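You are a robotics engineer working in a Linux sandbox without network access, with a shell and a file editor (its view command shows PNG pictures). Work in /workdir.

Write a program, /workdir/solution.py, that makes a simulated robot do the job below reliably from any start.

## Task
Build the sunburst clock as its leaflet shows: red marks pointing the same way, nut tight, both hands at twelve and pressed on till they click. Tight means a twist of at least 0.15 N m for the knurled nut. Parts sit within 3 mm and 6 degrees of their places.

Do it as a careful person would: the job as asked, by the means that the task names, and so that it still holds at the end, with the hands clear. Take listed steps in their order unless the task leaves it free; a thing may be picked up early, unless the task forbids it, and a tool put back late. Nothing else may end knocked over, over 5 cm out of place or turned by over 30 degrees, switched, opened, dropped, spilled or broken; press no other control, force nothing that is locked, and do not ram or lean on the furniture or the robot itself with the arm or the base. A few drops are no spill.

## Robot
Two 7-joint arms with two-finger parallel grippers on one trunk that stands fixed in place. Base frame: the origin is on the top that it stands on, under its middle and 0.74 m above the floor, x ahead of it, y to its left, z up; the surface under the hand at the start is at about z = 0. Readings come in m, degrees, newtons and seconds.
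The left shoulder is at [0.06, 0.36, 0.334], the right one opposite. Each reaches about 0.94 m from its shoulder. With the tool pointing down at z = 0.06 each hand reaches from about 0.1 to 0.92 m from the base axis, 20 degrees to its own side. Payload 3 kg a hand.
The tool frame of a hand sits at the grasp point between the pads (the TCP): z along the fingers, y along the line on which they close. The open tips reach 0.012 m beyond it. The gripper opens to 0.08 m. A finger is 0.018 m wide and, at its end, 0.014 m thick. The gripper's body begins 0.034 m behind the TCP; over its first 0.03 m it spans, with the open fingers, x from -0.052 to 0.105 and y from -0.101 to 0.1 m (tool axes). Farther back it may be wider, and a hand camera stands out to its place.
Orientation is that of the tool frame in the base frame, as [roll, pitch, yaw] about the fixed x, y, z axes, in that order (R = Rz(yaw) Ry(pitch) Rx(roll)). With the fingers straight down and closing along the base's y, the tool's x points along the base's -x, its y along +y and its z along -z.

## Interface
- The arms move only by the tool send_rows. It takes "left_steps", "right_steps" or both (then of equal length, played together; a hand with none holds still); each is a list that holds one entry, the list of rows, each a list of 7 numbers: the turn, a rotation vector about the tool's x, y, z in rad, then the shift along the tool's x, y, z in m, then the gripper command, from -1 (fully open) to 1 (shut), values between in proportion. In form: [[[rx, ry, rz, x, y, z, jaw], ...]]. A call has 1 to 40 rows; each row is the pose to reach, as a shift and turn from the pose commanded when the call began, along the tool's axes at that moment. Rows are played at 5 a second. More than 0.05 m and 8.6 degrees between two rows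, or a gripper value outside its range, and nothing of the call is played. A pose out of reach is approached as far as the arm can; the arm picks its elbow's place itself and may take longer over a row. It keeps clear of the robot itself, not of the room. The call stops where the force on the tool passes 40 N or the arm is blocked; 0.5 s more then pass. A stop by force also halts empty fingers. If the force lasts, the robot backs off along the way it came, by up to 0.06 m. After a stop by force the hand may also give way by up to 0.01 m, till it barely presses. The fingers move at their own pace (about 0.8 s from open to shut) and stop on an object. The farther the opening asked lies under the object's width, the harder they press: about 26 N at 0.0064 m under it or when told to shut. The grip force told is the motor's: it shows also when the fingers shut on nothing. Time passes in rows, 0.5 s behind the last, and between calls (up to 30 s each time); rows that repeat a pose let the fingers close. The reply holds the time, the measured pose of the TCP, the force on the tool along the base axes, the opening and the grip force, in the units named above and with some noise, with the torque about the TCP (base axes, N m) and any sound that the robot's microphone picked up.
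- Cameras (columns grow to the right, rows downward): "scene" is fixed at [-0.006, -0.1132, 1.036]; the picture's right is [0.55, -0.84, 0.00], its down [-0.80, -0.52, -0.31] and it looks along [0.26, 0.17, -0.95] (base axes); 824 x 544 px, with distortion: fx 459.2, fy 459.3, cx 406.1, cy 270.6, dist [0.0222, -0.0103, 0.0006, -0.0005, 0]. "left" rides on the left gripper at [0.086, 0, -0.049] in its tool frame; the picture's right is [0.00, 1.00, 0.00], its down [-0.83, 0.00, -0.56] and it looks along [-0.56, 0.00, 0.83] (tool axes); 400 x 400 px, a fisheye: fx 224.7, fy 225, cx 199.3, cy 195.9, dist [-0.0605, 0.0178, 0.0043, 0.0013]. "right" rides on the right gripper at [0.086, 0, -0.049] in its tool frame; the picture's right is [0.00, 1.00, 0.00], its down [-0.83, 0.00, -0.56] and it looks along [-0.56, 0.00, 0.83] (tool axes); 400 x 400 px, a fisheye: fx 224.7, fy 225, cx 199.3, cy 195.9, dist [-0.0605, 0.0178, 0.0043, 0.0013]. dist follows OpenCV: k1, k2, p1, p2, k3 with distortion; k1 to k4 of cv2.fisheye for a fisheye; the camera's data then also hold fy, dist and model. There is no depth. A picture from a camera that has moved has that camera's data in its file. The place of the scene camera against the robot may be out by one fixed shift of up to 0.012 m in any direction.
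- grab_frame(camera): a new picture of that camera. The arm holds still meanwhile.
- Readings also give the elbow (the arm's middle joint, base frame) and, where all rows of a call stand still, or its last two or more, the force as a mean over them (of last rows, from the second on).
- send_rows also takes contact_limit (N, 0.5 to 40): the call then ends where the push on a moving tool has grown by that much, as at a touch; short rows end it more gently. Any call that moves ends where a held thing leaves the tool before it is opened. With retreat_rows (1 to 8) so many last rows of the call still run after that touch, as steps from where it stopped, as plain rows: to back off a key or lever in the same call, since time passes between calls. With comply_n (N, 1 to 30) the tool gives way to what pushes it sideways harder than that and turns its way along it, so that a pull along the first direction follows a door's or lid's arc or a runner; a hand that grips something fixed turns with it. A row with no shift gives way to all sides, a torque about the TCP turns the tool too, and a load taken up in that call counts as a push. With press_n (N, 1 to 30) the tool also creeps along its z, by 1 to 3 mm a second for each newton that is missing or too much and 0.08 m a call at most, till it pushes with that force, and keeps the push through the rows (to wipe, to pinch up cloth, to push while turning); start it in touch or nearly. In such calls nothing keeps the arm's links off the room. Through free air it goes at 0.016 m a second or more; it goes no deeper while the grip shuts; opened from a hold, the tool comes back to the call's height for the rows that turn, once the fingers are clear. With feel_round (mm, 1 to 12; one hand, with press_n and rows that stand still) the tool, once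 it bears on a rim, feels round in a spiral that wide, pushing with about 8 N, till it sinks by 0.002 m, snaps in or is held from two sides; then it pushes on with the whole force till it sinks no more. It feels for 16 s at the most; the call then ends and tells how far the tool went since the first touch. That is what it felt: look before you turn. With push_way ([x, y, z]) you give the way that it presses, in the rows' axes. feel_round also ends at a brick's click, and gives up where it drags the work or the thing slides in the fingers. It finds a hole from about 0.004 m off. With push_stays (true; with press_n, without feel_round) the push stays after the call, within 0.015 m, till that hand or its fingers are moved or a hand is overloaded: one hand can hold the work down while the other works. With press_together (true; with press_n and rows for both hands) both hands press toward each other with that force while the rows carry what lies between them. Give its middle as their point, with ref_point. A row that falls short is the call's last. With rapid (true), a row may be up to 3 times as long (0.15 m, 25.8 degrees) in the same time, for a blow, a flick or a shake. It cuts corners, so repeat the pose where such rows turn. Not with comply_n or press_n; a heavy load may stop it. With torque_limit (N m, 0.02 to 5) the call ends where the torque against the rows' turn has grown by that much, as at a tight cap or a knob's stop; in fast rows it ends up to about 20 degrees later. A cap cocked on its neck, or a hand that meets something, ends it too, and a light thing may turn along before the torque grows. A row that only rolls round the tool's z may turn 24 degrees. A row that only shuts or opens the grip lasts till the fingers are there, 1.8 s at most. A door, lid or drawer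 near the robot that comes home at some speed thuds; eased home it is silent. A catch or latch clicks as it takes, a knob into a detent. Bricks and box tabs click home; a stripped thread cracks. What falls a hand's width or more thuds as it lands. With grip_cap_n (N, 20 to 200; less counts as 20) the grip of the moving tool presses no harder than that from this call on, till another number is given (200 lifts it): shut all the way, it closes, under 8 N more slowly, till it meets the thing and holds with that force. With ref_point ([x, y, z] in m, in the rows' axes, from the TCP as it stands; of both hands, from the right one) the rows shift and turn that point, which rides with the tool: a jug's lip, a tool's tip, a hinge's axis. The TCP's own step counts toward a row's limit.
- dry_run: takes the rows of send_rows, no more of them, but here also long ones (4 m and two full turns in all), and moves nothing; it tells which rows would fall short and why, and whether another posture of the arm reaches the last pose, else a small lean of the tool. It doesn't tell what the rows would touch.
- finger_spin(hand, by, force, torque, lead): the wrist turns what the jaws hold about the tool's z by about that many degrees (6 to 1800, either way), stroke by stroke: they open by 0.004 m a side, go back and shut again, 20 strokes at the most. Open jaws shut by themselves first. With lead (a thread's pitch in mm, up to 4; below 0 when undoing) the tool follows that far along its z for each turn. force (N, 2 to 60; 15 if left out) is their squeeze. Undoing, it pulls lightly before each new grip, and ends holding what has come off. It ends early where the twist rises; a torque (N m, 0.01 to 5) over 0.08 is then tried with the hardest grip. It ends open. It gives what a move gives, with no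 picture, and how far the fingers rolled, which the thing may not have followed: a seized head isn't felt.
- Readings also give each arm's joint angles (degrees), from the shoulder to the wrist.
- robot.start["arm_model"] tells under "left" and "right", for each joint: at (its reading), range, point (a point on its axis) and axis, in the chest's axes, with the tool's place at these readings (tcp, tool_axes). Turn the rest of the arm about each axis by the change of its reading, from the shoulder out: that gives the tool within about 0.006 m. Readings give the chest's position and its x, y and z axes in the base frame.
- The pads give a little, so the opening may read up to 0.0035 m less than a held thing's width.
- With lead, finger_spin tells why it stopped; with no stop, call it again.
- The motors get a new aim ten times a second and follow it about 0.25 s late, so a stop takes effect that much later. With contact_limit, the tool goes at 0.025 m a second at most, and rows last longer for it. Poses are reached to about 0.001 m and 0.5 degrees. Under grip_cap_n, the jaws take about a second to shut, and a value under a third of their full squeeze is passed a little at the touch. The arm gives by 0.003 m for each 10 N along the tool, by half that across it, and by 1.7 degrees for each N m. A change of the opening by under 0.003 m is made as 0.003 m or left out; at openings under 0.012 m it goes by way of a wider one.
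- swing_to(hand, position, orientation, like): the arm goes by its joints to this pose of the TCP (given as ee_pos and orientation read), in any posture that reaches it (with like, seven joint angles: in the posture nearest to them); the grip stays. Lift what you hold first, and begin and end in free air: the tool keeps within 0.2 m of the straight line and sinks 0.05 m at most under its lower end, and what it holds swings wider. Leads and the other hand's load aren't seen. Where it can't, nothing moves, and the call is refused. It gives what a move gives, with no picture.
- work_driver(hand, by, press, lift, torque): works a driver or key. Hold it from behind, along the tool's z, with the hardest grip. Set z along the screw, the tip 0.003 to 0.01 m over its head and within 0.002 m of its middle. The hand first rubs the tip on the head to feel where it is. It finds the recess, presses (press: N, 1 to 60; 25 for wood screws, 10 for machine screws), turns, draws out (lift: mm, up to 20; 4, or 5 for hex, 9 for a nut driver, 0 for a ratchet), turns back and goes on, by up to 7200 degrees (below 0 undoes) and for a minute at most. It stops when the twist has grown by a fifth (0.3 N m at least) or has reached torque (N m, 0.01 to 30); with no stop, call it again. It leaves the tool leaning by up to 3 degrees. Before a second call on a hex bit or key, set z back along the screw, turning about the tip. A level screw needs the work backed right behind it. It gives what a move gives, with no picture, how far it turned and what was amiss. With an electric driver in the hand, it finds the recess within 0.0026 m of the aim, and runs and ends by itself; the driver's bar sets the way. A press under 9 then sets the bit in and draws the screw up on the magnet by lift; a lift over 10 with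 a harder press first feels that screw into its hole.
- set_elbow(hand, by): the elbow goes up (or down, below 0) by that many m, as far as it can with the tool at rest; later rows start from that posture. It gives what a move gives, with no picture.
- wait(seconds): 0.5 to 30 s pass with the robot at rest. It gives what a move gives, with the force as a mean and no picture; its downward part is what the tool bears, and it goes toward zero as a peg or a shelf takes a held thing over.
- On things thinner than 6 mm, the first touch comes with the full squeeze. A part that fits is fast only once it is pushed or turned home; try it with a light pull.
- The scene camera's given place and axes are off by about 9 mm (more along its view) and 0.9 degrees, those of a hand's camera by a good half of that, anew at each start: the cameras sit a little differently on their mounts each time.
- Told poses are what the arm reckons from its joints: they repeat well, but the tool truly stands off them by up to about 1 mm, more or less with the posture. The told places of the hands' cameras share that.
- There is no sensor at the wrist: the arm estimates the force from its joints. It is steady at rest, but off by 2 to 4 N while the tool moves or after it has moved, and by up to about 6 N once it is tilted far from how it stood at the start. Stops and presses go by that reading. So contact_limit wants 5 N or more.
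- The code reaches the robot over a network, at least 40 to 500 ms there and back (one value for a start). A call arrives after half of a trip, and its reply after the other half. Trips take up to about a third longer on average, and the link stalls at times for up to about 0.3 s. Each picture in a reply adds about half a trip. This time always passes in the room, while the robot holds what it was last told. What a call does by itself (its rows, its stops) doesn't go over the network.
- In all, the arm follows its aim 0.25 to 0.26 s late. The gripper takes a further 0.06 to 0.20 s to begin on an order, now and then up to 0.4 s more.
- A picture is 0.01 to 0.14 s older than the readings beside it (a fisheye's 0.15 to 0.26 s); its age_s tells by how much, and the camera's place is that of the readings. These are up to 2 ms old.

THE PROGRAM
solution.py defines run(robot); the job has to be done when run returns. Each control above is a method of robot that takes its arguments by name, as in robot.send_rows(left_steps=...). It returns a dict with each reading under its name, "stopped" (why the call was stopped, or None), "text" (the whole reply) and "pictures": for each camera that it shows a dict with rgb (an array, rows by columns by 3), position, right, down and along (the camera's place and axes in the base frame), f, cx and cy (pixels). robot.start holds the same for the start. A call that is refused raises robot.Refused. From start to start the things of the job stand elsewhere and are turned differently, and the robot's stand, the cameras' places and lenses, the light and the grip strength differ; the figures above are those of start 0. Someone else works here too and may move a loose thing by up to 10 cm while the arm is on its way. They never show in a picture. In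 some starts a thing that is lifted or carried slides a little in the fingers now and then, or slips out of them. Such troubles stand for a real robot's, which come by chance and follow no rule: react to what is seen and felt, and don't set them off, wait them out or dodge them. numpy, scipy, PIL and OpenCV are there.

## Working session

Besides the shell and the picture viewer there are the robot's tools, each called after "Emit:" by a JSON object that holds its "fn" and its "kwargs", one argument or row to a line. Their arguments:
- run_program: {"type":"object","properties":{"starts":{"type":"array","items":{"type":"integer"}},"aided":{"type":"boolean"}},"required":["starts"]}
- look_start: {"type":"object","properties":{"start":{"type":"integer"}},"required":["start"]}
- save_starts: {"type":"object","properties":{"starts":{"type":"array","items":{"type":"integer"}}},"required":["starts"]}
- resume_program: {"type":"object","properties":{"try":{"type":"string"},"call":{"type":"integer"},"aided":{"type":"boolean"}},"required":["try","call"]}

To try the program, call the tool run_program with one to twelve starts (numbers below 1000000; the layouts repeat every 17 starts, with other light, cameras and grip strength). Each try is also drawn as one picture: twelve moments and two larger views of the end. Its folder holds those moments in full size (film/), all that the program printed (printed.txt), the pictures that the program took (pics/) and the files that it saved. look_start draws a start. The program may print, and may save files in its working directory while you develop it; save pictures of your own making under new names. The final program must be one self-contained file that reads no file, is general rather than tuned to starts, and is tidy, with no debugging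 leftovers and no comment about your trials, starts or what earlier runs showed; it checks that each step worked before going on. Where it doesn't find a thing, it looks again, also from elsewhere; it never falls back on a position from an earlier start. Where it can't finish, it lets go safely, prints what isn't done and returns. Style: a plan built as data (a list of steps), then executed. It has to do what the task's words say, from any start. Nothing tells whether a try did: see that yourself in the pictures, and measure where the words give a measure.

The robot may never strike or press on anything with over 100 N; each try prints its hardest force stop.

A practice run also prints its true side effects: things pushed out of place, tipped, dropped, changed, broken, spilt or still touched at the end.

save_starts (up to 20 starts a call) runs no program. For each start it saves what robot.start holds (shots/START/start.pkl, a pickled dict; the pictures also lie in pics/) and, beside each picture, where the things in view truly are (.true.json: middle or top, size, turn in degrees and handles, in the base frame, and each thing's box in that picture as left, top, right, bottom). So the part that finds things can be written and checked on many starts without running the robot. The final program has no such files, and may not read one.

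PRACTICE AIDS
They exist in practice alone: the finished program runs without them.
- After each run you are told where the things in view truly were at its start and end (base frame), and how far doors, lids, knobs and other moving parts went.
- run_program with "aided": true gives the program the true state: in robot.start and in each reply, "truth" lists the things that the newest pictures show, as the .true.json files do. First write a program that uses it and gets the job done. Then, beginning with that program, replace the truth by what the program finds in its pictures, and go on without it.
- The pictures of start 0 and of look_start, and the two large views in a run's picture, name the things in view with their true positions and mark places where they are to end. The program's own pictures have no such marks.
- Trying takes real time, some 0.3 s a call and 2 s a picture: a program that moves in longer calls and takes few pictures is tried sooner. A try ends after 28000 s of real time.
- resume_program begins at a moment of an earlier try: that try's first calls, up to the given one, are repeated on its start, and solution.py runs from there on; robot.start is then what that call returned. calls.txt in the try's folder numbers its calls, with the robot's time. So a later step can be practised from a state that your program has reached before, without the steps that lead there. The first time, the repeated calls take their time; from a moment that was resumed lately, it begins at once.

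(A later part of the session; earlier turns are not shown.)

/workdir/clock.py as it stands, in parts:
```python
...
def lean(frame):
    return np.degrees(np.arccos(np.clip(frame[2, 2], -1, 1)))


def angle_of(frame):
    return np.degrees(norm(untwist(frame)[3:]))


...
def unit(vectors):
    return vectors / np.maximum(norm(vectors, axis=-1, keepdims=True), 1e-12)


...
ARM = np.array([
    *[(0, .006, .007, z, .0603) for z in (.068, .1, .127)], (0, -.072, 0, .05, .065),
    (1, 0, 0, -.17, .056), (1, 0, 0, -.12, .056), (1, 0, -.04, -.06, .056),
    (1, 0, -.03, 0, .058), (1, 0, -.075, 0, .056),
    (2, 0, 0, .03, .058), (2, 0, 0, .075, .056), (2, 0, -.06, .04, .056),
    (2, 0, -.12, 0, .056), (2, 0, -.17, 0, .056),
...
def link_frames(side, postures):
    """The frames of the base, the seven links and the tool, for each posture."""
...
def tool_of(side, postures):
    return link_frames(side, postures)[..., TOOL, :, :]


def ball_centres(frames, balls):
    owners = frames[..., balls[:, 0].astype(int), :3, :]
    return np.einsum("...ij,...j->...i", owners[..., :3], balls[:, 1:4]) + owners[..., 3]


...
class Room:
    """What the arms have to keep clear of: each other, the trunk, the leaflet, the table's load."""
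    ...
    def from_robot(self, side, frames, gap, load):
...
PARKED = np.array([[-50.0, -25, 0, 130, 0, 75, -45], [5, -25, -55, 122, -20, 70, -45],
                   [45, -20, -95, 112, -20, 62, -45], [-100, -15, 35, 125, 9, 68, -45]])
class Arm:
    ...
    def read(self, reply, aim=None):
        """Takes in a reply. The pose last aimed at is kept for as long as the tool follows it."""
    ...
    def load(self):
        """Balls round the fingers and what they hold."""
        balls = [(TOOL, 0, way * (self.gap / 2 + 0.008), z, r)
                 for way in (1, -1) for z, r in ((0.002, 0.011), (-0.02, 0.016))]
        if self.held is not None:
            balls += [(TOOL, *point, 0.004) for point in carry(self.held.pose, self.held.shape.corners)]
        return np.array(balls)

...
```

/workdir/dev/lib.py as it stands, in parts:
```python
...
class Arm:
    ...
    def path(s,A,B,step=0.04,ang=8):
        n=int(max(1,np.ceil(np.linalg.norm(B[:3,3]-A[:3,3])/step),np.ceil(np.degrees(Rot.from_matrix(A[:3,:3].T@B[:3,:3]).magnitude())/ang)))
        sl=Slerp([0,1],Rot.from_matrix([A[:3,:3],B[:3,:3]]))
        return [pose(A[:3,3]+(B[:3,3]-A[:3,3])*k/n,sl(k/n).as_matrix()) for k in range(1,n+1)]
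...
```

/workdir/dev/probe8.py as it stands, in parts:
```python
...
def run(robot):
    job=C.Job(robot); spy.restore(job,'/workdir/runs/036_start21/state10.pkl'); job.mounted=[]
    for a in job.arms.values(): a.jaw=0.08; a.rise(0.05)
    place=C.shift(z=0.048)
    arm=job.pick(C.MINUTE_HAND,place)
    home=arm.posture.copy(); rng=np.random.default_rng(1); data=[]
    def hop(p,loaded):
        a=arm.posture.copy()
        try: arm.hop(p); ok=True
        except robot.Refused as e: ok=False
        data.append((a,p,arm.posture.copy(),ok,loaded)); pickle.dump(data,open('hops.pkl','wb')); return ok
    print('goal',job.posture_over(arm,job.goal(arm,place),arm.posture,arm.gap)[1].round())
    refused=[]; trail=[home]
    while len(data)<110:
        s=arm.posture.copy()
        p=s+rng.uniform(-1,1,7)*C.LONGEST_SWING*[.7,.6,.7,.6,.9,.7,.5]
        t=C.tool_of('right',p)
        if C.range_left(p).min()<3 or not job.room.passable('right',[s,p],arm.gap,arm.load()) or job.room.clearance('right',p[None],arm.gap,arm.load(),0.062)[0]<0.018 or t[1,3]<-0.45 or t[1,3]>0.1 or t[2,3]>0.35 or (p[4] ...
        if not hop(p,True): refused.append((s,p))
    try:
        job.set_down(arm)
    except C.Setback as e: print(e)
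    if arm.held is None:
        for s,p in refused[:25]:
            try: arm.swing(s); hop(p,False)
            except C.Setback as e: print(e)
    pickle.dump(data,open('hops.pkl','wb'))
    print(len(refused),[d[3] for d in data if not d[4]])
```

Emit:
{"fn": "run_program", "kwargs": {
  "starts": [21],
  "aided": true
}}

```text
start 21: the program ran to its end; ended at 364 s after 202 calls; force stops 0; side effects: none; picture: runs/040_start21/film.png
truly, at the start (base frame, m): clock back middle [0.301, -0.004, 0.028], turned 174.0 degrees; long brown ray middle [0.239, 0.26, 0.014], turned 79.0 degrees; long brown ray middle [0.331, 0.246, 0.014], turned 81.0 degrees; long brown ray middle [0.423, 0.232, 0.014], turned 83.0 degrees; short teal ray middle [0.282, 0.239, 0.014], turned 79.0 degrees; short teal ray middle [0.375, 0.225, 0.014], turned 81.0 degrees; short teal ray middle [0.468, 0.211, 0.014], turned 83.0 degrees; clock dial middle [0.382, -0.277, 0.007], turned -78.0 degrees; knurled nut middle [0.09, -0.115, 0.005], turned 69.0 degrees; short hour hand middle [0.033, -0.252, 0.005], turned 112.0 degrees; long minute hand middle [0.271, -0.383, 0.005], turned -70.0 degrees; clock leaflet middle [0.568, -0.084, 0.133], turned -90.0 degrees; tree leaflet middle [0.574, 0.68, 0.133], turned -90.0 degrees; medium tree tier middle [0.345, 0.535, 0.031], turned -108.0 degrees; ray rest middle [0.35, 0.234, 0.005], turned -99.0 degrees
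truly, at the end (base frame, m): clock back middle [0.301, -0.004, 0.028], turned 174.0 degrees; long brown ray middle [0.239, 0.26, 0.014], turned 79.0 degrees; long brown ray middle [0.331, 0.246, 0.014], turned 81.0 degrees; long brown ray middle [0.423, 0.232, 0.014], turned 83.0 degrees; short teal ray middle [0.282, 0.239, 0.014], turned 79.0 degrees; short teal ray middle [0.375, 0.225, 0.014], turned 81.0 degrees; short teal ray middle [0.468, 0.211, 0.014], turned 83.0 degrees; clock dial middle [0.382, -0.277, 0.007], turned -78.0 degrees; knurled nut middle [0.09, -0.115, 0.005], turned 69.0 degrees; short hour hand middle [0.033, -0.252, 0.005], turned 112.0 degrees; long minute hand middle [0.402, -0.281, 0.01], turned -101.0 degrees; clock leaflet middle [0.568, -0.084, 0.133], turned -90.0 degrees; ray rest middle [0.35, 0.234, 0.005], turned -99.0 degrees; tree leaflet middle [0.574, 0.68, 0.133], turned -90.0 degrees; tree base middle [0.235, 0.7, 0.026], turned -90.0 degrees; small tree tier middle [0.39, 0.81, 0.03], turned -70.0 degrees
goal [ 35.   6.  21. 150.  -5.  25. -24.]
31 [True, True, True, True, True, True, True, True, True, True, True, True, True, True, True, True, True, True, True, True, True, True, True, True, True]
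```

```bash
cd /workdir && cat > dev/hops.py <<'EOF'
import sys,pickle; sys.path[:0]=['/workdir','/workdir/dev']
import clock as C, numpy as np
np.set_printoptions(precision=0,suppress=True,linewidth=220)
data=pickle.load(open(sys.argv[1],'rb'))
room=C.Room(); room.postures={'left':C.PARKED[0],'right':C.PARKED[0]}
rows=[]
for a,p,got,ok,loaded in data:
    Q=np.linspace(a,p,30); F=C.link_frames('right',Q); W=F[:,8]
    tilt=np.array([180-C.lean(w) for w in W]); P=W[:,:3,3]
    d=C.unit(P[-1]-P[0]); dev=np.linalg.norm(np.cross(P-P[0],d),axis=1).max()
    sink=min(P[0,2],P[-1,2])-P[:,2].min()
    own=room.from_robot('right',F,0.011,C.NO_LOAD).min()
    rows.append((ok,loaded,a,p,P[0]*1e3,P[-1]*1e3,tilt[0],tilt[-1],tilt.max(),dev*1e3,sink*1e3,own*1e3))
for r in rows:
    if not r[0] or not r[1]: print(r[0],r[1],r[2],r[3],r[4],r[5],'tilt %.0f %.0f max %.0f dev %.0f sink %.0f own %.0f'%r[6:])
ok=np.array([r[6:] for r in rows if r[0]]); print(len(ok),'ok; max',ok.max(0),'min',ok.min(0))
EOF
python dev/hops.py runs/040_start21/hops.pkl
```

```text
False True [ 48. -10. -65. 157. -34. -29. -99.] [  80.  -23.  -89.  149. -102.  -19. -121.] [ 572. -401.  311.] [ 492. -238.  272.] tilt 57 49 max 57 dev 30 sink 0 own 42
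False True [  72.  -33.  -67.  161.   29.  -29. -171.] [ 69. -10. -60. 165. 108.  -2. -86.] [ 554. -365.  308.] [ 372. -368.  111.] tilt 57 20 max 57 dev 28 sink 0 own 37
False True [ 67. -46. -92. 158. -34.  -6. -45.] [  91.  -38. -108.  143.  -97.  -22.  -29.] [ 543. -410.  261.] [ 542. -293.  274.] tilt 55 61 max 61 dev 26 sink 0 own 40
False True [ 58. -33. -79. 155. -64.   4. -42.] [  57.  -40.  -66.  159. -125.   -5.  -24.] [ 530. -392.  265.] [ 436. -246.  301.] tilt 40 53 max 53 dev 20 sink 0 own 21
False True [ 48. -23. -53. 164. -70. -14. -24.] [ 43.  -1. -61. 147. -99. -15. -60.] [ 466. -227.  286.] [ 522. -357.  220.] tilt 47 35 max 47 dev 9 sink 0 own 23
False True [ 46. -35. -44. 166. -62.   3. -65.] [  23.  -17.  -33.  157. -137.  -11.  -44.] [ 454. -218.  309.] [ 416. -307.  222.] tilt 43 34 max 44 dev 7 sink 0 own 26
False True [ 46. -35. -44. 166. -62.   3. -65.] [  66.  -23.  -14.  161. -127.  -20.  -63.] [ 454. -218.  309.] [142. -32. 253.] tilt 43 36 max 47 dev 75 sink 0 own 30
False True [  3. -24. -20. 156. -78.  -6. -82.] [  29.   -0.  -18.  151.  -74.  -10. -117.] [ 519. -377.  347.] [ 491. -158.  206.] tilt 50 33 max 50 dev 19 sink 0 own 36
False True [  22.  -12.    7.  158. -101.  -28. -120.] [  12.  -35.  -20.  168. -126.    4. -113.] [286. -44. 247.] [ 410. -311.  260.] tilt 37 47 max 47 dev 24 sink 3 own 22
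False True [  22.  -12.    7.  158. -101.  -28. -120.] [  52.  -31.  -13.  164.  -65.   -2. -151.] [286. -44. 247.] [321. -20. 338.] tilt 37 47 max 47 dev 12 sink 0 own 52
False True [ -16.    6.    4.  144.  -94.    6. -124.] [   0.    1.  -13.  160. -106.  -28.  -42.] [ 542. -390.  157.] [ 378. -259.  161.] tilt 30 29 max 30 dev 13 sink 9 own 35
False True [ -16.   13.    6.  140. -157.   12.  -76.] [   2.   -7.   13.  164. -157.  -20.  -37.] [ 518. -424.  103.] [ 243. -254.  126.] tilt 38 8 max 38 dev 36 sink 0 own 35
False True [ -16.   13.    6.  140. -157.   12.  -76.] [-44.  -3.  24. 153. -90. -22. -55.] [ 518. -424.  103.] [ 499. -348.  221.] tilt 38 36 max 38 dev 36 sink 0 own 35
False True [-19.  -1.  22. 158. -80.  14. -50.] [ -10.  -15.   38.  137. -159.  -10.  -22.] [ 452. -309.  125.] [ 458. -114.  301.] tilt 24 46 max 46 dev 31 sink 0 own 39
False True [-19.  -1.  22. 158. -80.  14. -50.] [ -22.   -7.   11.  156. -143.   -7. -117.] [ 452. -309.  125.] [ 401. -362.  155.] tilt 24 26 max 28 dev 12 sink 0 own 35
False True [   2.   -7.   32.  160. -152.  -21. -128.] [   7.   -3.   30.  149. -113.    4. -159.] [ 227. -181.  136.] [376. -49. 182.] tilt 9 35 max 35 dev 15 sink 0 own 40
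False True [  9. -20.  -2. 161. -94.  -6. -82.] [   9.  -19.   28.  165.  -79.   -5. -167.] [ 435. -196.  257.] [319. -63. 208.] tilt 39 33 max 39 dev 12 sink 0 own 25
False True [  -3.  -12.  -16.  142. -116.  -14.  -82.] [ -2. -12.  15. 158. -63.  12. -39.] [ 535. -388.  314.] [ 477. -234.  207.] tilt 45 30 max 45 dev 36 sink 0 own 35
False True [  6.   6. -31. 162. -95. -16. -80.] [  13.    2.  -34.  154. -129.   -6. -115.] [ 391. -370.  108.] [ 413. -411.  123.] tilt 18 21 max 21 dev 3 sink 0 own 36
False True [  32.   -2.  -25.  147. -148.    6.  -94.] [  21.    8.    0.  137. -123.   -4.  -24.] [ 490. -275.  177.] [ 478. -101.  170.] tilt 40 33 max 40 dev 6 sink 0 own 35
False True [  12.  -11.    6.  166.  -94.   16. -132.] [  21.  -30.   -7.  165.  -83.  -17. -192.] [ 385. -231.  143.] [ 385. -122.  330.] tilt 31 50 max 50 dev 15 sink 0 own 40
False True [  20.   -1.    3.  164. -156.   28.  -54.] [  24.   -7.   -9.  165. -119.   -5.    1.] [ 390. -229.  101.] [ 318. -192.  130.] tilt 44 20 max 44 dev 24 sink 2 own 37
False True [ 52.   8. -11. 146. -36.  15. -71.] [ 71.  -2. -18. 158. -98. -18. -12.] [419. -30. 135.] [149.  10. 171.] tilt 17 28 max 28 dev 44 sink 0 own 35
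False True [ 77.  -2. -42. 149. -74.  13.   0.] [  95.   19.  -76.  149. -145.  -22.  -74.] [425. -47. 193.] [ 339. -241.  114.] tilt 31 10 max 31 dev 36 sink 4 own 35
False True [ 148.  -26. -117.  147. -110.    3.  -70.] [ 134.  -19. -113.  132. -136.  -17. -146.] [343. -21. 133.] [447. -71. 232.] tilt 29 40 max 40 dev 14 sink 0 own 35
False True [ 148.  -26. -117.  147. -110.    3.  -70.] [ 139.   -8. -132.  140. -130.  -29. -150.] [343. -21. 133.] [ 425. -169.  207.] tilt 29 31 max 32 dev 17 sink 0 own 35
False True [ 148.  -26. -117.  147. -110.    3.  -70.] [ 146.  -32.  -89.  154.  -94.  -19. -104.] [343. -21. 133.] [103.  80. 293.] tilt 29 56 max 56 dev 25 sink 0 own 34
False True [ 148.  -26. -117.  147. -110.    3.  -70.] [ 160.  -23. -116.  136. -142.  -17.    7.] [343. -21. 133.] [263.  33. 192.] tilt 29 37 max 37 dev 12 sink 0 own 35
False True [ 148.  -26. -117.  147. -110.    3.  -70.] [ 155.   -9. -151.  139. -151.   -4. -146.] [343. -21. 133.] [ 494. -267.  146.] tilt 29 30 max 30 dev 26 sink 15 own 35
False True [ 151.  -33. -111.  132. -100.    3. -109.] [ 142.  -18. -107.  137. -157.  -23.  -88.] [413.  83. 232.] [320. -51. 198.] tilt 43 31 max 45 dev 23 sink 0 own 37
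False True [ 143.  -42. -113.  150. -147.   12. -141.] [ 126.  -43. -110.  150.  -73.  -16. -137.] [290. -31. 101.] [433. -38. 237.] tilt 37 58 max 58 dev 27 sink 0 own 53
True False [ 49.  -9. -66. 157. -35. -29. -98.] [  80.  -23.  -89.  149. -102.  -19. -121.] [ 573. -401.  311.] [ 492. -238.  272.] tilt 57 49 max 57 dev 29 sink 0 own 41
True False [  72.  -33.  -66.  161.   29.  -29. -170.] [ 69. -10. -60. 165. 108.  -2. -86.] [ 554. -365.  308.] [ 372. -368.  111.] tilt 57 20 max 57 dev 28 sink 0 own 37
True False [ 67. -46. -92. 158. -33.  -6. -45.] [  91.  -38. -108.  143.  -97.  -22.  -29.] [ 544. -410.  260.] [ 542. -293.  274.] tilt 55 61 max 61 dev 26 sink 0 own 40
True False [ 58. -32. -79. 155. -64.   3. -42.] [  57.  -40.  -66.  159. -125.   -5.  -24.] [ 530. -392.  265.] [ 436. -246.  301.] tilt 40 53 max 53 dev 20 sink 0 own 20
True False [ 47. -22. -52. 164. -69. -15. -24.] [ 43.  -1. -61. 147. -99. -15. -60.] [ 466. -227.  286.] [ 522. -357.  220.] tilt 47 35 max 47 dev 9 sink 0 own 24
True False [ 46. -34. -43. 166. -61.   2. -66.] [  23.  -17.  -33.  157. -137.  -11.  -44.] [ 454. -217.  309.] [ 416. -307.  222.] tilt 43 34 max 44 dev 7 sink 0 own 27
True False [ 46. -34. -43. 166. -63.   2. -64.] [  66.  -23.  -14.  161. -127.  -20.  -63.] [ 453. -217.  309.] [142. -32. 253.] tilt 43 36 max 47 dev 74 sink 0 own 30
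True False [  5. -24. -22. 157. -76.  -5. -84.] [  29.   -0.  -18.  151.  -74.  -10. -117.] [ 519. -376.  347.] [ 491. -158.  206.] tilt 49 33 max 49 dev 19 sink 0 own 36
True False [  22.  -12.    7.  158. -102.  -28. -120.] [  12.  -35.  -20.  168. -126.    4. -113.] [285. -43. 247.] [ 410. -311.  260.] tilt 37 47 max 47 dev 24 sink 3 own 22
True False [  21.  -12.    8.  157. -102.  -28. -118.] [  52.  -31.  -13.  164.  -65.   -2. -151.] [287. -44. 247.] [321. -20. 338.] tilt 37 47 max 48 dev 12 sink 0 own 52
True False [ -12.    6.    0.  144.  -94.    5. -122.] [   0.    1.  -13.  160. -106.  -28.  -42.] [ 543. -390.  157.] [ 378. -259.  161.] tilt 30 29 max 30 dev 13 sink 9 own 35
True False [ -16.   13.    5.  140. -157.   12.  -76.] [   2.   -7.   13.  164. -157.  -20.  -37.] [ 518. -424.  103.] [ 243. -254.  126.] tilt 38 8 max 38 dev 37 sink 0 own 35
True False [ -16.   13.    5.  140. -158.   12.  -75.] [-44.  -3.  24. 153. -90. -22. -55.] [ 518. -424.  103.] [ 499. -348.  221.] tilt 38 36 max 38 dev 36 sink 0 own 35
True False [-21.  -1.  24. 158. -80.  14. -50.] [ -10.  -15.   38.  137. -159.  -10.  -22.] [ 452. -308.  125.] [ 458. -114.  301.] tilt 24 46 max 46 dev 31 sink 0 own 39
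True False [-20.  -1.  23. 158. -79.  14. -51.] [ -22.   -7.   11.  156. -143.   -7. -117.] [ 452. -309.  125.] [ 401. -362.  155.] tilt 24 26 max 28 dev 13 sink 0 own 35
True False [   7.   -7.   27.  160. -155.  -20. -125.] [   7.   -3.   30.  149. -113.    4. -159.] [ 226. -182.  136.] [376. -49. 182.] tilt 9 35 max 35 dev 17 sink 0 own 39
True False [  9. -20.  -1. 161. -92.  -7. -84.] [   9.  -19.   28.  165.  -79.   -5. -167.] [ 435. -196.  257.] [319. -63. 208.] tilt 39 33 max 39 dev 12 sink 0 own 25
True False [  -3.  -12.  -16.  143. -115.  -14.  -83.] [ -2. -12.  15. 158. -63.  12. -39.] [ 535. -388.  313.] [ 477. -234.  207.] tilt 45 30 max 45 dev 35 sink 0 own 35
True False [  4.   5. -30. 162. -94. -16. -82.] [  13.    2.  -34.  154. -129.   -6. -115.] [ 390. -371.  108.] [ 413. -411.  123.] tilt 18 21 max 21 dev 3 sink 0 own 36
True False [  23.   -2.  -17.  147. -150.    6.  -93.] [  21.    8.    0.  137. -123.   -4.  -24.] [ 491. -275.  177.] [ 478. -101.  170.] tilt 40 33 max 40 dev 6 sink 0 own 35
True False [  12.  -11.    6.  166.  -94.   16. -132.] [  21.  -30.   -7.  165.  -83.  -17. -192.] [ 385. -231.  142.] [ 385. -122.  330.] tilt 31 50 max 50 dev 15 sink 0 own 40
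True False [  22.   -1.    1.  163. -156.   27.  -54.] [  24.   -7.   -9.  165. -119.   -5.    1.] [ 389. -229.  101.] [ 318. -192.  130.] tilt 44 20 max 44 dev 24 sink 2 own 37
True False [ 50.   8. -10. 146. -36.  15. -71.] [ 71.  -2. -18. 158. -98. -18. -12.] [420. -29. 135.] [149.  10. 171.] tilt 17 28 max 28 dev 44 sink 0 own 35
True False [ 74.  -2. -38. 149. -74.  12.   0.] [  95.   19.  -76.  149. -145.  -22.  -74.] [425. -47. 192.] [ 339. -241.  114.] tilt 31 10 max 31 dev 37 sink 5 own 35
True False [ 145.  -28. -114.  148. -108.    6.  -73.] [ 134.  -19. -113.  132. -136.  -17. -146.] [343. -22. 133.] [447. -71. 232.] tilt 29 40 max 40 dev 15 sink 0 own 35
104 ok; max [61. 61. 61. 74. 14. 53.] min [ 1.  8. 21.  0.  0. 19.]
```

```bash
cd /workdir && cat > dev/hops.py <<'EOF'
import sys,pickle; sys.path[:0]=['/workdir','/workdir/dev']
import clock as C, numpy as np
from scipy.spatial.transform import Rotation as R, Slerp
np.set_printoptions(precision=0,suppress=True,linewidth=220)
data=[d for d in pickle.load(open(sys.argv[1],'rb')) if d[4]]
A=np.array; home=A([21.,8,-40,163,-157,-12,-60])
data+=[(home,home+[0,0,0,0,0,45,0],None,True,1),(home,A([16.,-9,-22,159,-115,11,-44]),None,False,1),(home,A([20.,-3,-6,158,-106,-3,-82]),None,True,1),(home,home+[0,-3,0,0,60,0,0],None,True,1)]
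ang=lambda u,v: np.degrees(np.arccos(np.clip((u*v).sum(-1),-1,1)))
rows=[]
for a,p,got,ok,loaded in data:
    s=np.linspace(0,1,30); Q=np.linspace(a,p,30); W=C.tool_of('right',Q); g=W[:,2,:3]
    S=Slerp([0,1],R.from_matrix(W[[0,-1],:3,:3]))(s).as_matrix()
    f=dict(gchange=ang(g,g[0]).max(),gend=ang(g[-1],g[0]),over=ang(g,g[0]).max()-ang(g[-1],g[0]),gslerp=ang(g,S[:,2]).max(),gmin=np.minimum(ang(g,g[0]),ang(g,g[-1])).max(),
      slerp=np.degrees((R.from_matrix(W[:,:3,:3])*R.from_matrix(S).inv()).magnitude()).max(),tot=C.angle_of(C.inv(W[0])@W[-1]),zaxis=ang(W[-1,:3,2],W[0,:3,2]),
      gx=abs(np.degrees(np.arcsin(g[:,0]))).max(),gy=abs(np.degrees(np.arcsin(g[:,1]))).max(),dgx=np.ptp(np.degrees(np.arcsin(g[:,0]))),dgy=np.ptp(np.degrees(np.arcsin(g[:,1]))),dq=abs(p-a).max())
    rows.append((ok,f))
for k in rows[0][1]:
    print(k); print('  ok ',np.sort([f[k] for ok,f in rows if ok])[-22:]); print('  ref',np.sort([f[k] for ok,f in rows if not ok])[:22])
EOF
python dev/hops.py runs/040_start21/hops.pkl
```

```text
gchange
  ok  [38. 38. 39. 40. 40. 40. 42. 42. 44. 45. 45. 51. 53. 53. 56. 56. 57. 57. 59. 59. 71. 86.]
  ref [18. 18. 19. 26. 27. 27. 28. 28. 31. 31. 31. 31. 35. 35. 36. 36. 39. 39. 40. 40. 41. 48.]
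gend
  ok  [38. 38. 39. 40. 40. 40. 42. 42. 44. 45. 45. 51. 53. 53. 56. 56. 57. 57. 59. 59. 71. 86.]
  ref [18. 18. 19. 26. 27. 27. 28. 28. 31. 31. 31. 31. 35. 35. 36. 36. 39. 39. 40. 40. 41. 48.]
over
  ok  [0. 0. 0. 0. 0. 0. 0. 0. 0. 0. 0. 0. 0. 0. 0. 0. 0. 0. 0. 0. 0. 2.]
  ref [0. 0. 0. 0. 0. 0. 0. 0. 0. 0. 0. 0. 0. 0. 0. 0. 0. 0. 0. 0. 0. 0.]
gslerp
  ok  [ 4.  4.  4.  4.  4.  5.  5.  5.  5.  5.  5.  5.  5.  5.  6.  7.  7.  7.  8.  9.  9. 10.]
  ref [0. 1. 1. 1. 1. 2. 2. 2. 2. 2. 3. 3. 3. 3. 3. 4. 4. 5. 5. 5. 5. 6.]
gmin
  ok  [19. 19. 20. 21. 21. 21. 21. 22. 22. 22. 22. 25. 26. 28. 28. 29. 29. 29. 35. 37. 39. 47.]
  ref [ 9. 10. 11. 13. 14. 14. 15. 16. 16. 16. 16. 18. 18. 19. 19. 19. 20. 20. 22. 22. 24. 26.]
slerp
  ok  [ 4.  4.  4.  4.  5.  5.  5.  5.  5.  5.  5.  5.  5.  5.  7.  7.  7.  8.  9.  9.  9. 10.]
  ref [0. 1. 1. 1. 2. 2. 2. 2. 3. 3. 3. 3. 3. 3. 4. 4. 4. 5. 5. 5. 5. 6.]
tot
  ok  [ 67.  67.  67.  69.  77.  77.  81.  84.  85.  91.  93.  93.  94.  96.  97.  99. 100. 104. 116. 125. 130. 131.]
  ref [20. 29. 36. 37. 40. 44. 50. 51. 55. 55. 55. 59. 59. 60. 65. 71. 74. 80. 83. 84. 87. 88.]
zaxis
  ok  [30. 30. 31. 31. 33. 34. 34. 34. 35. 35. 36. 37. 37. 37. 38. 38. 39. 40. 41. 41. 45. 47.]
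  ref [ 3.  9. 11. 11. 12. 13. 14. 16. 18. 18. 18. 18. 20. 20. 21. 21. 23. 25. 26. 27. 29. 30.]
gx
  ok  [44. 44. 45. 45. 45. 45. 46. 46. 49. 50. 51. 51. 54. 54. 54. 54. 57. 57. 57. 57. 58. 60.]
  ref [ 6. 13. 13. 17. 20. 20. 21. 22. 24. 26. 26. 27. 27. 27. 30. 32. 33. 34. 34. 35. 36. 37.]
gy
  ok  [41. 43. 43. 46. 46. 47. 47. 48. 49. 49. 50. 50. 50. 50. 50. 51. 51. 53. 54. 54. 59. 60.]
  ref [ 7. 10. 12. 17. 18. 21. 25. 25. 26. 27. 28. 29. 30. 31. 32. 32. 32. 32. 33. 34. 36. 36.]
dgx
  ok  [29. 30. 31. 32. 32. 32. 33. 34. 34. 35. 38. 38. 38. 39. 41. 46. 47. 49. 52. 58. 59. 65.]
  ref [ 4.  6.  6.  6.  7. 10. 12. 13. 14. 15. 16. 17. 19. 19. 21. 21. 21. 22. 24. 26. 26. 27.]
dgy
  ok  [27. 28. 28. 30. 30. 31. 34. 34. 35. 35. 36. 37. 37. 38. 38. 39. 40. 50. 54. 57. 59. 69.]
  ref [ 9. 14. 16. 17. 17. 17. 17. 19. 20. 20. 24. 26. 26. 28. 30. 31. 31. 32. 36. 38. 40. 40.]
dq
  ok  [60. 60. 60. 60. 63. 63. 71. 71. 72. 72. 72. 73. 77. 77. 77. 77. 77. 78. 80. 81. 81. 82.]
  ref [33. 34. 35. 35. 36. 37. 39. 39. 42. 53. 55. 57. 60. 61. 62. 63. 65. 67. 67. 68. 70. 74.]
```

```bash
cd /workdir && cat > dev/hops.py <<'EOF'
import sys,pickle; sys.path[:0]=['/workdir','/workdir/dev']
import clock as C, numpy as np
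from scipy.spatial.transform import Rotation as R, Slerp
np.set_printoptions(precision=0,suppress=True,linewidth=220)
data=[d for d in pickle.load(open(sys.argv[1],'rb')) if d[4]]
A=np.array; home=A([21.,8,-40,163,-157,-12,-60])
data+=[(home,home+[0,0,0,0,0,45,0],None,True,1),(home,A([16.,-9,-22,159,-115,11,-44]),None,False,1),(home,A([20.,-3,-6,158,-106,-3,-82]),None,True,1),(home,home+[0,-3,0,0,60,0,0],None,True,1)]
ang=lambda u,v: np.degrees(np.arccos(np.clip((u*v).sum(-1),-1,1)))
rows=[]
for a,p,got,ok,loaded in data:
    Q=np.linspace(a,p,30); F=C.link_frames('right',Q); W=F[:,8]; g=W[:,2,:3]
    tilt=A([180-C.lean(w) for w in W])
    f={}
    def add(n,v):
        f[n+'.min']=v.min(); f[n+'.max']=v.max(); f[n+'.end']=v[-1]; f[n+'.start']=v[0]; f[n+'.dip']=min(v[0],v[-1])-v.min(); f[n+'.hump']=v.max()-max(v[0],v[-1]); f[n+'.d']=v[-1]-v[0]; f[n+'.ad']=abs(v[-1]-v[0]); f[n+'.ptp']=np.ptp(v)
    add('tilt',tilt)
    for j in range(7): add(f'q{j+1}',Q[:,j])
    for j in range(3): add('xyz'[j],W[:,j,3]*1e3); add('g'+'xyz'[j],np.degrees(np.arcsin(g[:,j])))
    cs=C.ball_centres(F,C.ARM)
    for l in range(6): add(f'link{l}',(np.linalg.norm(cs[:,C.ARM[:,0]==l]-W[:,None,:3,3],axis=2)-C.ARM[C.ARM[:,0]==l,4]).min(1)*1e3)
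    f['len']=np.linalg.norm(W[-1,:3,3]-W[0,:3,3])*1e3
    f['g']=ang(g[0],g[-1]); f['zaxis']=ang(W[-1,:3,2],W[0,:3,2]); f['tot']=C.angle_of(C.inv(W[0])@W[-1])
    rows.append((ok,f))
y=A([r[0] for r in rows]); res=[]
for k in rows[0][1]:
    v=A([f[k] for _,f in rows]); best=min((min(((v>t)!=y).sum(),((v<t)!=y).sum()),t) for t in v+1e-6); res.append((best[0],k,round(best[1],2)))
print((~y).sum(),len(y)); print(sorted(res)[:12])
for (ok,f),d in list(zip(rows,data))[:70]: print('ok ' if ok else 'REF',d[0],d[1]-d[0],'tilt %.0f>%.0f dip %.1f hump %.1f g %.0f z %.0f'%tuple(f[k] for k in('tilt.start','tilt.end','tilt.dip','tilt.hump','g','zaxis')))
EOF
python dev/hops.py runs/040_start21/hops.pkl
```

```text
32 114
[(np.int64(22), 'link4.ad', np.float64(23.8)), (np.int64(22), 'link4.d', np.float64(-23.97)), (np.int64(23), 'link4.ptp', np.float64(23.8)), (np.int64(24), 'gx.hump', np.float64(1.6)), (np.int64(24), 'q6.d', np.float64(-32.02)), (np.int64(24), 'q6.min', np.float64(-15.49)), (np.int64(25), 'gy.ad', np.float64(39.55)), (np.int64(25), 'gy.ptp', np.float64(39.55)), (np.int64(25), 'q6.end', np.float64(-15.49)), (np.int64(26), 'q5.ad', np.float64(62.32)), (np.int64(26), 'q5.d', np.float64(-62.4)), (np.int64(26), 'q5.ptp', np.float64(62.32))]
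ok  [  22.    8.  -40.  162. -157.  -13.  -60.] [ 28. -19.  -9.  -2.  63.  -6. -40.] tilt 1>38 dip 0.0 hump 0.0 g 38 z 38
ok  [  46.  -10.  -45.  160.  -92.  -20. -101.] [  3.  -0. -21.  -3.  60.  -8.   1.] tilt 38>57 dip 0.0 hump 0.0 g 36 z 34
REF [ 48. -10. -65. 157. -34. -29. -99.] [ 32. -13. -24.  -7. -68.  10. -22.] tilt 57>49 dip 0.0 hump 0.0 g 48 z 30
ok  [ 48. -10. -65. 157. -34. -29. -99.] [ 24. -24.  -2.   4.  63.   0. -72.] tilt 57>57 dip 0.0 hump 4.5 g 8 z 3
REF [  72.  -33.  -67.  161.   29.  -29. -171.] [-3. 23.  7.  4. 79. 27. 85.] tilt 57>20 dip 0.0 hump 0.0 g 76 z 37
ok  [  72.  -33.  -67.  161.   29.  -29. -171.] [ 10.  -5. -14. -22.  72.  18. -21.] tilt 57>49 dip 2.8 hump 0.0 g 53 z 12
ok  [  74.  -23.  -76.  143.   94.    2. -176.] [ 25. -17. -32.  -3. -46.  -2.  54.] tilt 49>45 dip 0.0 hump 0.1 g 27 z 12
ok  [  98.  -41. -108.  140.   43.    0. -118.] [-32.  -5.  16.  18. -77.  -7.  74.] tilt 45>55 dip 0.0 hump 0.0 g 10 z 11
REF [ 67. -46. -92. 158. -34.  -6. -45.] [ 25.   9. -17. -15. -63. -16.  16.] tilt 55>61 dip 0.0 hump 0.4 g 39 z 14
ok  [ 67. -46. -92. 158. -34.  -6. -45.] [  3.  -9.  14.   3.  -2.  25. -77.] tilt 55>46 dip 0.0 hump 0.0 g 56 z 23
ok  [  69.  -56.  -78.  161.  -37.   18. -121.] [-11.  22.  -2.  -6. -29. -13.  81.] tilt 46>40 dip 0.0 hump 0.0 g 19 z 28
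REF [ 58. -33. -79. 155. -64.   4. -42.] [ -1.  -8.  13.   4. -61.  -9.  18.] tilt 40>53 dip 0.0 hump 0.0 g 31 z 18
ok  [ 58. -33. -79. 155. -64.   4. -42.] [ 13.  19.  35.  -6. -33.  18.  -3.] tilt 40>44 dip 3.8 hump 0.0 g 59 z 10
ok  [ 68. -13. -41. 149. -97.  21. -45.] [-24.   2. -16.  11.  15. -17.  -8.] tilt 44>26 dip 0.0 hump 0.0 g 25 z 18
ok  [ 41. -10. -54. 160. -82.   2. -53.] [ 10.  10. -12. -18.  19.  -2.  19.] tilt 26>38 dip 0.0 hump 0.0 g 18 z 14
ok  [ 40.  -0. -55. 142. -62.   0. -34.] [  8. -23.   2.  22.  -7. -14.  10.] tilt 38>47 dip 0.1 hump 0.0 g 30 z 35
REF [ 48. -23. -53. 164. -70. -14. -24.] [ -5.  22.  -8. -17. -29.  -1. -36.] tilt 47>35 dip 0.0 hump 0.0 g 51 z 20
ok  [ 48. -23. -53. 164. -70. -14. -24.] [-24.  11.  29.  -2.  60.   7. -40.] tilt 47>37 dip 0.0 hump 0.0 g 12 z 21
ok  [ 24. -12. -25. 162. -14.  -8. -61.] [ 23. -23. -20.   4. -50.  11.  -3.] tilt 37>43 dip 0.0 hump 0.0 g 21 z 15
REF [ 46. -35. -44. 166. -62.   3. -65.] [-23.  17.  11.  -9. -75. -14.  21.] tilt 43>34 dip 0.0 hump 1.1 g 36 z 11
REF [ 46. -35. -44. 166. -62.   3. -65.] [ 20.  12.  30.  -5. -65. -23.   2.] tilt 43>36 dip 0.0 hump 4.1 g 39 z 38
ok  [ 46. -35. -44. 166. -62.   3. -65.] [ -5.  15.   7.  -6.   2.   0. -21.] tilt 43>35 dip 0.0 hump 0.0 g 23 z 12
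ok  [ 40. -20. -36. 160. -59.   3. -87.] [-27.  16.   0.   0.  -8.  -6.  71.] tilt 35>23 dip 0.0 hump 0.0 g 29 z 18
ok  [ 12.  -3. -34. 160. -68.  -3. -14.] [ 12. -18.  32.   0. -31.  28.  48.] tilt 24>50 dip 0.0 hump 0.0 g 28 z 26
ok  [  23.  -21.   -2.  160. -100.   25.   34.] [ 16.  10.  16.   4.  -5. -13.   7.] tilt 50>34 dip 0.0 hump 0.0 g 16 z 29
ok  [  40.  -12.   12.  164. -105.   12.   41.] [  3.   5. -31. -19.  39.  17. -63.] tilt 34>37 dip 0.0 hump 1.4 g 21 z 27
ok  [ 41.  -6. -16. 145. -67.  29. -22.] [ 19.  22.  31.   3. -57.  20.   3.] tilt 37>57 dip 0.0 hump 0.0 g 44 z 41
ok  [  60.   15.   15.  148. -124.   49.  -19.] [ 16. -20. -27.   7.  56. -17.   1.] tilt 57>33 dip 0.0 hump 0.0 g 36 z 31
ok  [ 73.  -4.  -9. 154. -68.  32. -18.] [ 19. -15.  -6.   4.  47.   5. -60.] tilt 33>9 dip 0.0 hump 0.0 g 24 z 24
ok  [ 90. -19. -13. 159. -21.  37. -79.] [-15.   4.  -4.  -2. -41.  24.  39.] tilt 9>46 dip 0.0 hump 0.0 g 38 z 41
ok  [ 71. -15. -14. 157. -62.  60. -40.] [  4.   8.  22.   8.  -9.   3. -17.] tilt 46>59 dip 0.0 hump 0.0 g 32 z 21
ok  [ 78.  -6.   6. 165. -71.  64. -57.] [ -6.   5. -19.  -8. -44. -16.  45.] tilt 59>61 dip 0.2 hump 0.0 g 40 z 20
ok  [  64.   -1.   -5.  157. -115.   48.  -12.] [ 10.  -6. -23. -19.  31. -17. -38.] tilt 61>50 dip 0.0 hump 0.0 g 14 z 10
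ok  [ 71.  -7. -24. 138. -83.  30. -50.] [ -4.   1.  -6.  22. -33.   7. -82.] tilt 50>51 dip 0.0 hump 0.0 g 86 z 11
ok  [  66.   -6.  -28.  160. -116.   38. -132.] [-31. -14. -15.  -2.  12. -23.  13.] tilt 51>39 dip 0.0 hump 0.0 g 45 z 13
ok  [  32.  -19.  -41.  158. -104.   13. -119.] [-29.  -5.  21.  -1.  27. -19.  35.] tilt 39>50 dip 0.0 hump 0.0 g 51 z 14
REF [  3. -24. -20. 156. -78.  -6. -82.] [ 26.  24.   2.  -5.   4.  -4. -35.] tilt 50>33 dip 0.0 hump 0.0 g 26 z 25
ok  [  3. -24. -20. 156. -78.  -6. -82.] [15. 11. 26. -2.  5. 18.  3.] tilt 50>37 dip 0.0 hump 0.0 g 22 z 12
ok  [ 20. -13.   4. 154. -74.  12. -79.] [  5.  -6.   1.   3.  35.  32. -47.] tilt 37>28 dip 0.0 hump 0.0 g 36 z 31
ok  [  25.  -19.    5.  158.  -39.   45. -126.] [-19.  -6.  22.   5. -57. -26.  16.] tilt 28>51 dip 0.0 hump 0.0 g 23 z 37
ok  [   7.  -25.   26.  162.  -95.   19. -110.] [ 13.  10. -27.   4. -57.  15.  -4.] tilt 51>61 dip 0.0 hump 0.0 g 35 z 11
ok  [  18.  -15.   -0.  166. -153.   34. -113.] [-27.   3.  17.  -1.  50. -30. -60.] tilt 61>28 dip 0.0 hump 0.0 g 34 z 33
ok  [  -5.  -11.   14.  165. -104.    4. -172.] [-12.  -9.  -6.   2. -29. -19.  28.] tilt 28>25 dip 0.0 hump 0.0 g 13 z 7
ok  [ -17.  -20.    8.  166. -134.  -14. -143.] [  4.  13.  32. -11. -26.  32.  52.] tilt 25>48 dip 0.0 hump 0.0 g 23 z 24
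ok  [ -11.   -7.   38.  155. -160.   18.  -92.] [  0. -18.  -9.  -1.   7. -28. -27.] tilt 48>39 dip 0.0 hump 0.0 g 17 z 10
ok  [ -10.  -24.   28.  154. -156.  -10. -116.] [ 33.  12. -22.   4.  54. -18.  -3.] tilt 39>37 dip 7.1 hump 0.0 g 57 z 40
REF [  22.  -12.    7.  158. -101.  -28. -120.] [ -9. -23. -27.  11. -24.  33.   7.] tilt 37>47 dip 1.7 hump 0.0 g 31 z 49
REF [  22.  -12.    7.  158. -101.  -28. -120.] [ 31. -19. -20.   7.  37.  26. -31.] tilt 37>47 dip 0.0 hump 0.1 g 18 z 20
ok  [  22.  -12.    7.  158. -101.  -28. -120.] [-19.  16. -14. -15. -23.   4. -19.] tilt 37>26 dip 0.0 hump 0.0 g 23 z 20
ok  [   4.    5.   -8.  143. -124.  -24. -140.] [ 11.   8.   6.  18.  25.  -5. -22.] tilt 26>28 dip 1.1 hump 0.0 g 21 z 25
ok  [  13.   12.   -1.  162.  -98.  -29. -163.] [-30. -10. -10. -12.  -3.   2.  21.] tilt 28>34 dip 0.3 hump 0.0 g 13 z 37
ok  [  -6.    3.  -21.  149. -102.  -27. -140.] [-11.   3.  27.  -4.   8.  33.  16.] tilt 33>30 dip 1.4 hump 0.0 g 15 z 24
REF [ -16.    6.    4.  144.  -94.    6. -124.] [ 16.  -5. -17.  16. -12. -34.  82.] tilt 30>29 dip 4.2 hump 0.0 g 56 z 37
ok  [ -16.    6.    4.  144.  -94.    6. -124.] [-14.  -4.  16.  12.  10.   0.  29.] tilt 30>22 dip 0.0 hump 0.0 g 17 z 8
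ok  [-15.   2.   5. 156. -84.   5. -94.] [ -2.  11.   1. -15. -73.   8.  18.] tilt 22>38 dip 0.0 hump 0.0 g 28 z 17
REF [ -16.   13.    6.  140. -157.   12.  -76.] [ 18. -20.   7.  24.   0. -32.  39.] tilt 38>8 dip 0.0 hump 0.0 g 40 z 38
REF [ -16.   13.    6.  140. -157.   12.  -76.] [-27. -16.  18.  12.  67. -34.  21.] tilt 38>36 dip 9.4 hump 0.0 g 64 z 21
ok  [ -16.   13.    6.  140. -157.   12.  -76.] [-10. -20.  13.  23.  41.  11.  56.] tilt 38>40 dip 0.0 hump 0.0 g 42 z 17
ok  [ -24.   -7.   17.  164. -116.   23.  -20.] [ -3.   6.  13.  -6.  37. -10. -30.] tilt 40>24 dip 0.0 hump 0.0 g 16 z 17
REF [-19.  -1.  22. 158. -80.  14. -50.] [  9. -15.  16. -21. -80. -24.  28.] tilt 24>46 dip 0.0 hump 0.0 g 27 z 37
REF [-19.  -1.  22. 158. -80.  14. -50.] [ -2.  -6. -11.  -2. -63. -20. -67.] tilt 24>26 dip 0.0 hump 2.7 g 35 z 12
ok  [-19.  -1.  22. 158. -80.  14. -50.] [ 12. -14.  35. -17.   7.  28.   4.] tilt 24>59 dip 0.0 hump 0.0 g 35 z 37
ok  [ -8. -15.  57. 141. -73.  41. -47.] [ 22.  14. -26.   0.   9.  21. -28.] tilt 59>53 dip 0.1 hump 0.0 g 35 z 28
ok  [  8.  -1.  36. 142. -64.  62. -74.] [14. -4. 14. -1. 56. 31. -4.] tilt 53>52 dip 3.5 hump 0.0 g 30 z 38
ok  [ 24.  -4.  49. 140.  -8.  93. -79.] [-7. -3.  9.  1. 42.  5. 33.] tilt 52>59 dip 0.3 hump 0.0 g 7 z 39
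ok  [ 19.  -8.  56. 141.  34.  98. -45.] [-14.  15.   7.  13. -62. -24. -77.] tilt 59>51 dip 0.0 hump 0.0 g 42 z 47
ok  [   6.    7.   61.  154.  -28.   74. -122.] [ -3.  -5.   0.   3. -35. -17.  81.] tilt 51>47 dip 0.1 hump 0.0 g 71 z 35
ok  [  1.   3.  63. 157. -63.  57. -41.] [ 33.   4. -27. -11.  -1.  -4.  -0.] tilt 47>42 dip 0.0 hump 0.0 g 10 z 13
ok  [ 34.   7.  36. 146. -64.  53. -41.] [  0.   1. -13.  -3. -10.   4. -10.] tilt 42>51 dip 0.0 hump 0.0 g 11 z 10
ok  [ 34.   8.  23. 143. -74.  57. -51.] [-31.   2.  -2.  13. -33.  -5.  28.] tilt 51>54 dip 0.0 hump 0.5 g 8 z 9
```

```bash
cd /workdir && cat >> dev/hops.py <<'EOF'
print('-----')
for d in pickle.load(open(sys.argv[1],'rb')):
    if not d[4]: print(d[2]-d[1],end=' ')
print()
keys=list(rows[0][1]); X=A([[f[k] for k in keys] for _,f in rows])
B=[];N=[]
for j,k in enumerate(keys):
    for t in np.unique(np.quantile(X[:,j],np.linspace(.02,.98,40))):
        B+=[X[:,j]>t,X[:,j]<=t]; N+=[f'{k}>{t:.1f}',f'{k}<={t:.1f}']
B=A(B,np.float32); ref=(~y).astype(np.float32)
tp=(B*ref)@B.T; al=B@B.T; err=(al-tp)+(ref.sum()-tp)
for i in np.argsort(err,axis=None)[:20:2]: a,b=divmod(i,len(B)); print('AND',err[a,b],N[a],N[b])
ok=1-ref; tp=(B*ok)@B.T; err=(al-tp)+(ok.sum()-tp)
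for i in np.argsort(err,axis=None)[:10:2]: a,b=divmod(i,len(B)); print('ok if',err[a,b],N[a],N[b])
EOF
python dev/hops.py runs/040_start21/hops.pkl | sed -n '/-----/,$p'
```

```text
-----
[-0. -0.  0.  0. -0.  1.  0.] [-5.  1.  6.  0. -0.  1.  2.] [-0. -0.  0.  0.  1.  1. -1.] [ 0. -0. -0.  0.  0. -0. -0.] [-1. -0.  1.  1.  2.  0. -3.] [-2. -0.  0.  2.  7.  0. -8.] [ 0. -0.  0. -0. -0.  0.  0.] [ -8.   1.   7.  -3. -11.   0.  11.] [ 0. -0. -0.  0. -0.  0. -0.] [ 1.  0. -1. -0. -1.  0.  1.] [-2. -0.  3. -0. -1.  0.  1.] [-1. -0.  1.  0.  0.  0.  0.] [ 11.   0. -11.  -0.  -1.   1.   1.] [-0. -0. -1.  0.  5.  0. -6.] [-1.  0.  2. -1. -5. -0.  6.] [-0. -0.  0.  0.  0.  0. -0.] [ 3.  0. -3. -0. -0.  1. -0.] [ 2.  0. -2. -0.  0.  1. -0.] [-3.  0.  4. -1. -3. -0.  3.] [ 2.  0. -2. -0. -1. -0.  1.] [-2. -0.  2.  0.  1. -0. -1.] [-3.  0.  3. -0. -1. -0.  2.] [-9.  0.  9.  0.  1. -0. -1.] [-0. -0.  0.  0. -0.  0.  0.] [-1. -2.  2. -1. -7.  1.  7.] 
AND 13.0 q6.end<=0.7 gy.ptp>16.5
AND 13.0 gy.ptp>16.5 q6.end<=0.7
AND 13.0 gy.ptp>15.5 q6.end<=-1.6
AND 13.0 gy.ptp>16.0 q6.end<=-1.6
AND 13.0 q6.end<=-1.6 gy.ptp>16.0
AND 14.0 q6.end<=0.7 gy.ptp>15.5
AND 14.0 gx.hump>0.2 q6.end<=-1.6
AND 14.0 q6.end<=3.8 gx.hump>0.2
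AND 14.0 gy.ptp>16.5 q6.end<=4.3
AND 14.0 q6.end<=4.3 gx.hump>0.2
ok if 20.0 link4.d>-21.5 q2.d<=21.8
ok if 20.0 link4.ptp<=28.7 q3.min>-107.9
ok if 20.0 q4.end>137.2 link4.ad<=28.7
ok if 20.0 link4.d>-15.3 q2.d<=21.8
ok if 20.0 q3.start>-117.1 link4.ad<=28.7
```

```bash
cd /workdir && python - <<'EOF'
s=open('dev/probe8.py').read()
s=s[:s.index("        if not hop(p,True): refused")]+'''        if not hop(p,True):
            res=[]
            for k in (2,):
                for f in (0.75,0.5,0.25):
                    q=s+(p-s)*f; ok=hop(q,True); res.append((f,ok))
                    if ok: break
            if ok:
                for f2 in np.arange(f+0.125,1.01,0.125):
                    ok=hop(s+(p-s)*f2,True); res.append((float(f2),ok))
                    if not ok: break
            print(s.round(),(p-s).round(),res)
'''
open('dev/probe8.py','w').write(s)
EOF
```

```text
(no output)
```

Emit:
{"fn": "run_program", "kwargs": {
  "starts": [21],
  "aided": true
}}

```text
start 21: the program crashed; ended at 93 s after 71 calls; force stops 0; side effects: none; picture: runs/041_start21/film.png
truly, at the start (base frame, m): clock back middle [0.301, -0.004, 0.028], turned 174.0 degrees; long brown ray middle [0.239, 0.26, 0.014], turned 79.0 degrees; long brown ray middle [0.331, 0.246, 0.014], turned 81.0 degrees; long brown ray middle [0.423, 0.232, 0.014], turned 83.0 degrees; short teal ray middle [0.282, 0.239, 0.014], turned 79.0 degrees; short teal ray middle [0.375, 0.225, 0.014], turned 81.0 degrees; short teal ray middle [0.468, 0.211, 0.014], turned 83.0 degrees; clock dial middle [0.382, -0.277, 0.007], turned -78.0 degrees; knurled nut middle [0.09, -0.115, 0.005], turned 69.0 degrees; short hour hand middle [0.033, -0.252, 0.005],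 turned 112.0 degrees; long minute hand middle [0.271, -0.383, 0.005], turned -70.0 degrees; clock leaflet middle [0.568, -0.084, 0.133], turned -90.0 degrees; tree leaflet middle [0.574, 0.68, 0.133], turned -90.0 degrees; medium tree tier middle [0.345, 0.535, 0.031], turned -108.0 degrees; ray rest middle [0.35, 0.234, 0.005], turned -99.0 degrees
truly, at the end (base frame, m): clock back middle [0.301, -0.004, 0.028], turned 174.0 degrees; long brown ray middle [0.239, 0.26, 0.014], turned 79.0 degrees; long brown ray middle [0.331, 0.246, 0.014], turned 81.0 degrees; long brown ray middle [0.423, 0.232, 0.014], turned 83.0 degrees; short teal ray middle [0.282, 0.239, 0.014], turned 79.0 degrees; short teal ray middle [0.375, 0.225, 0.014], turned 81.0 degrees; short teal ray middle [0.468, 0.211, 0.014], turned 83.0 degrees; clock dial middle [0.382, -0.277, 0.007], turned -78.0 degrees; knurled nut middle [0.09, -0.115, 0.005], turned 69.0 degrees; short hour hand middle [0.033, -0.252, 0.005], turned 112.0 degrees; long minute hand middle [0.639, -0.401, 0.009], turned -97.0 degrees; clock leaflet middle [0.568, -0.084, 0.133], turned -90.0 degrees; tree leaflet middle [0.574, 0.68, 0.133], turned -90.0 degrees; tree base middle [0.235, 0.7, 0.026], turned -90.0 degrees; small tree tier middle [0.39, 0.81, 0.03], turned -70.0 degrees; medium tree tier middle [0.345, 0.535, 0.031], turned -108.0 degrees
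goal [ 34.   6.  21. 149.  -5.  25. -24.]
[ 48. -10. -65. 157. -35. -28. -98.] [ 32. -13. -24.  -7. -68.  10. -22.] [(0.75, True), (0.875, True), (1.0, True)]
[  77.   -8.  -51.  149. -131.  -13. -147.] [ 3.  5. 10. -3. 63. 23. 74.] [(0.75, False), (0.5, False), (0.25, True), (0.375, True), (0.5, True), (0.625, True), (0.75, True), (0.875, True), (1.0, True)]
[ 78.  -3. -39. 146. -69.  11. -73.] [-13.  11.  -9. -10. -18. -23. -72.] [(0.75, True), (0.875, True), (1.0, True)]
[  62.    8.  -44.  134.  -94.  -13. -138.] [-30. -17.  18.  10. -51.  23.  51.] [(0.75, False), (0.5, True), (0.625, True), (0.75, True), (0.875, True), (1.0, True)]
[  13.   12.   23.  132. -105.  -21. -144.] [  8.   1.  -9. -18.  -7.  34.  16.] [(0.75, False), (0.5, True), (0.625, True), (0.75, True), (0.875, True), (1.0, True)]
[  25.   -6.    2.  136.  -85.    4. -126.] [  5. -14. -13.  12. -23.  18. -77.] [(0.75, True), (0.875, True), (1.0, True)]
Traceback (most recent call last):
  File "solution.py", line 3, in run
    def run(robot): probe8.run(robot)
                    ~~~~~~~~~~^^^^^^^
  File "/workdir/dev/probe8.py", line 21, in run
    if not hop(p,True):
           ~~~^^^^^^^^
  File "/workdir/dev/probe8.py", line 11, in hop
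    try: arm.hop(p); ok=True
         ~~~~~~~^^^
  File "/workdir/clock.py", line 903, in hop
    raise Setback(f"the {self.side} arm was stopped ({reply['stopped']})")
clock.Setback: the right arm was stopped (stopped (right hand): the held thing left the tool; the commanded pose is now the measured one)
```

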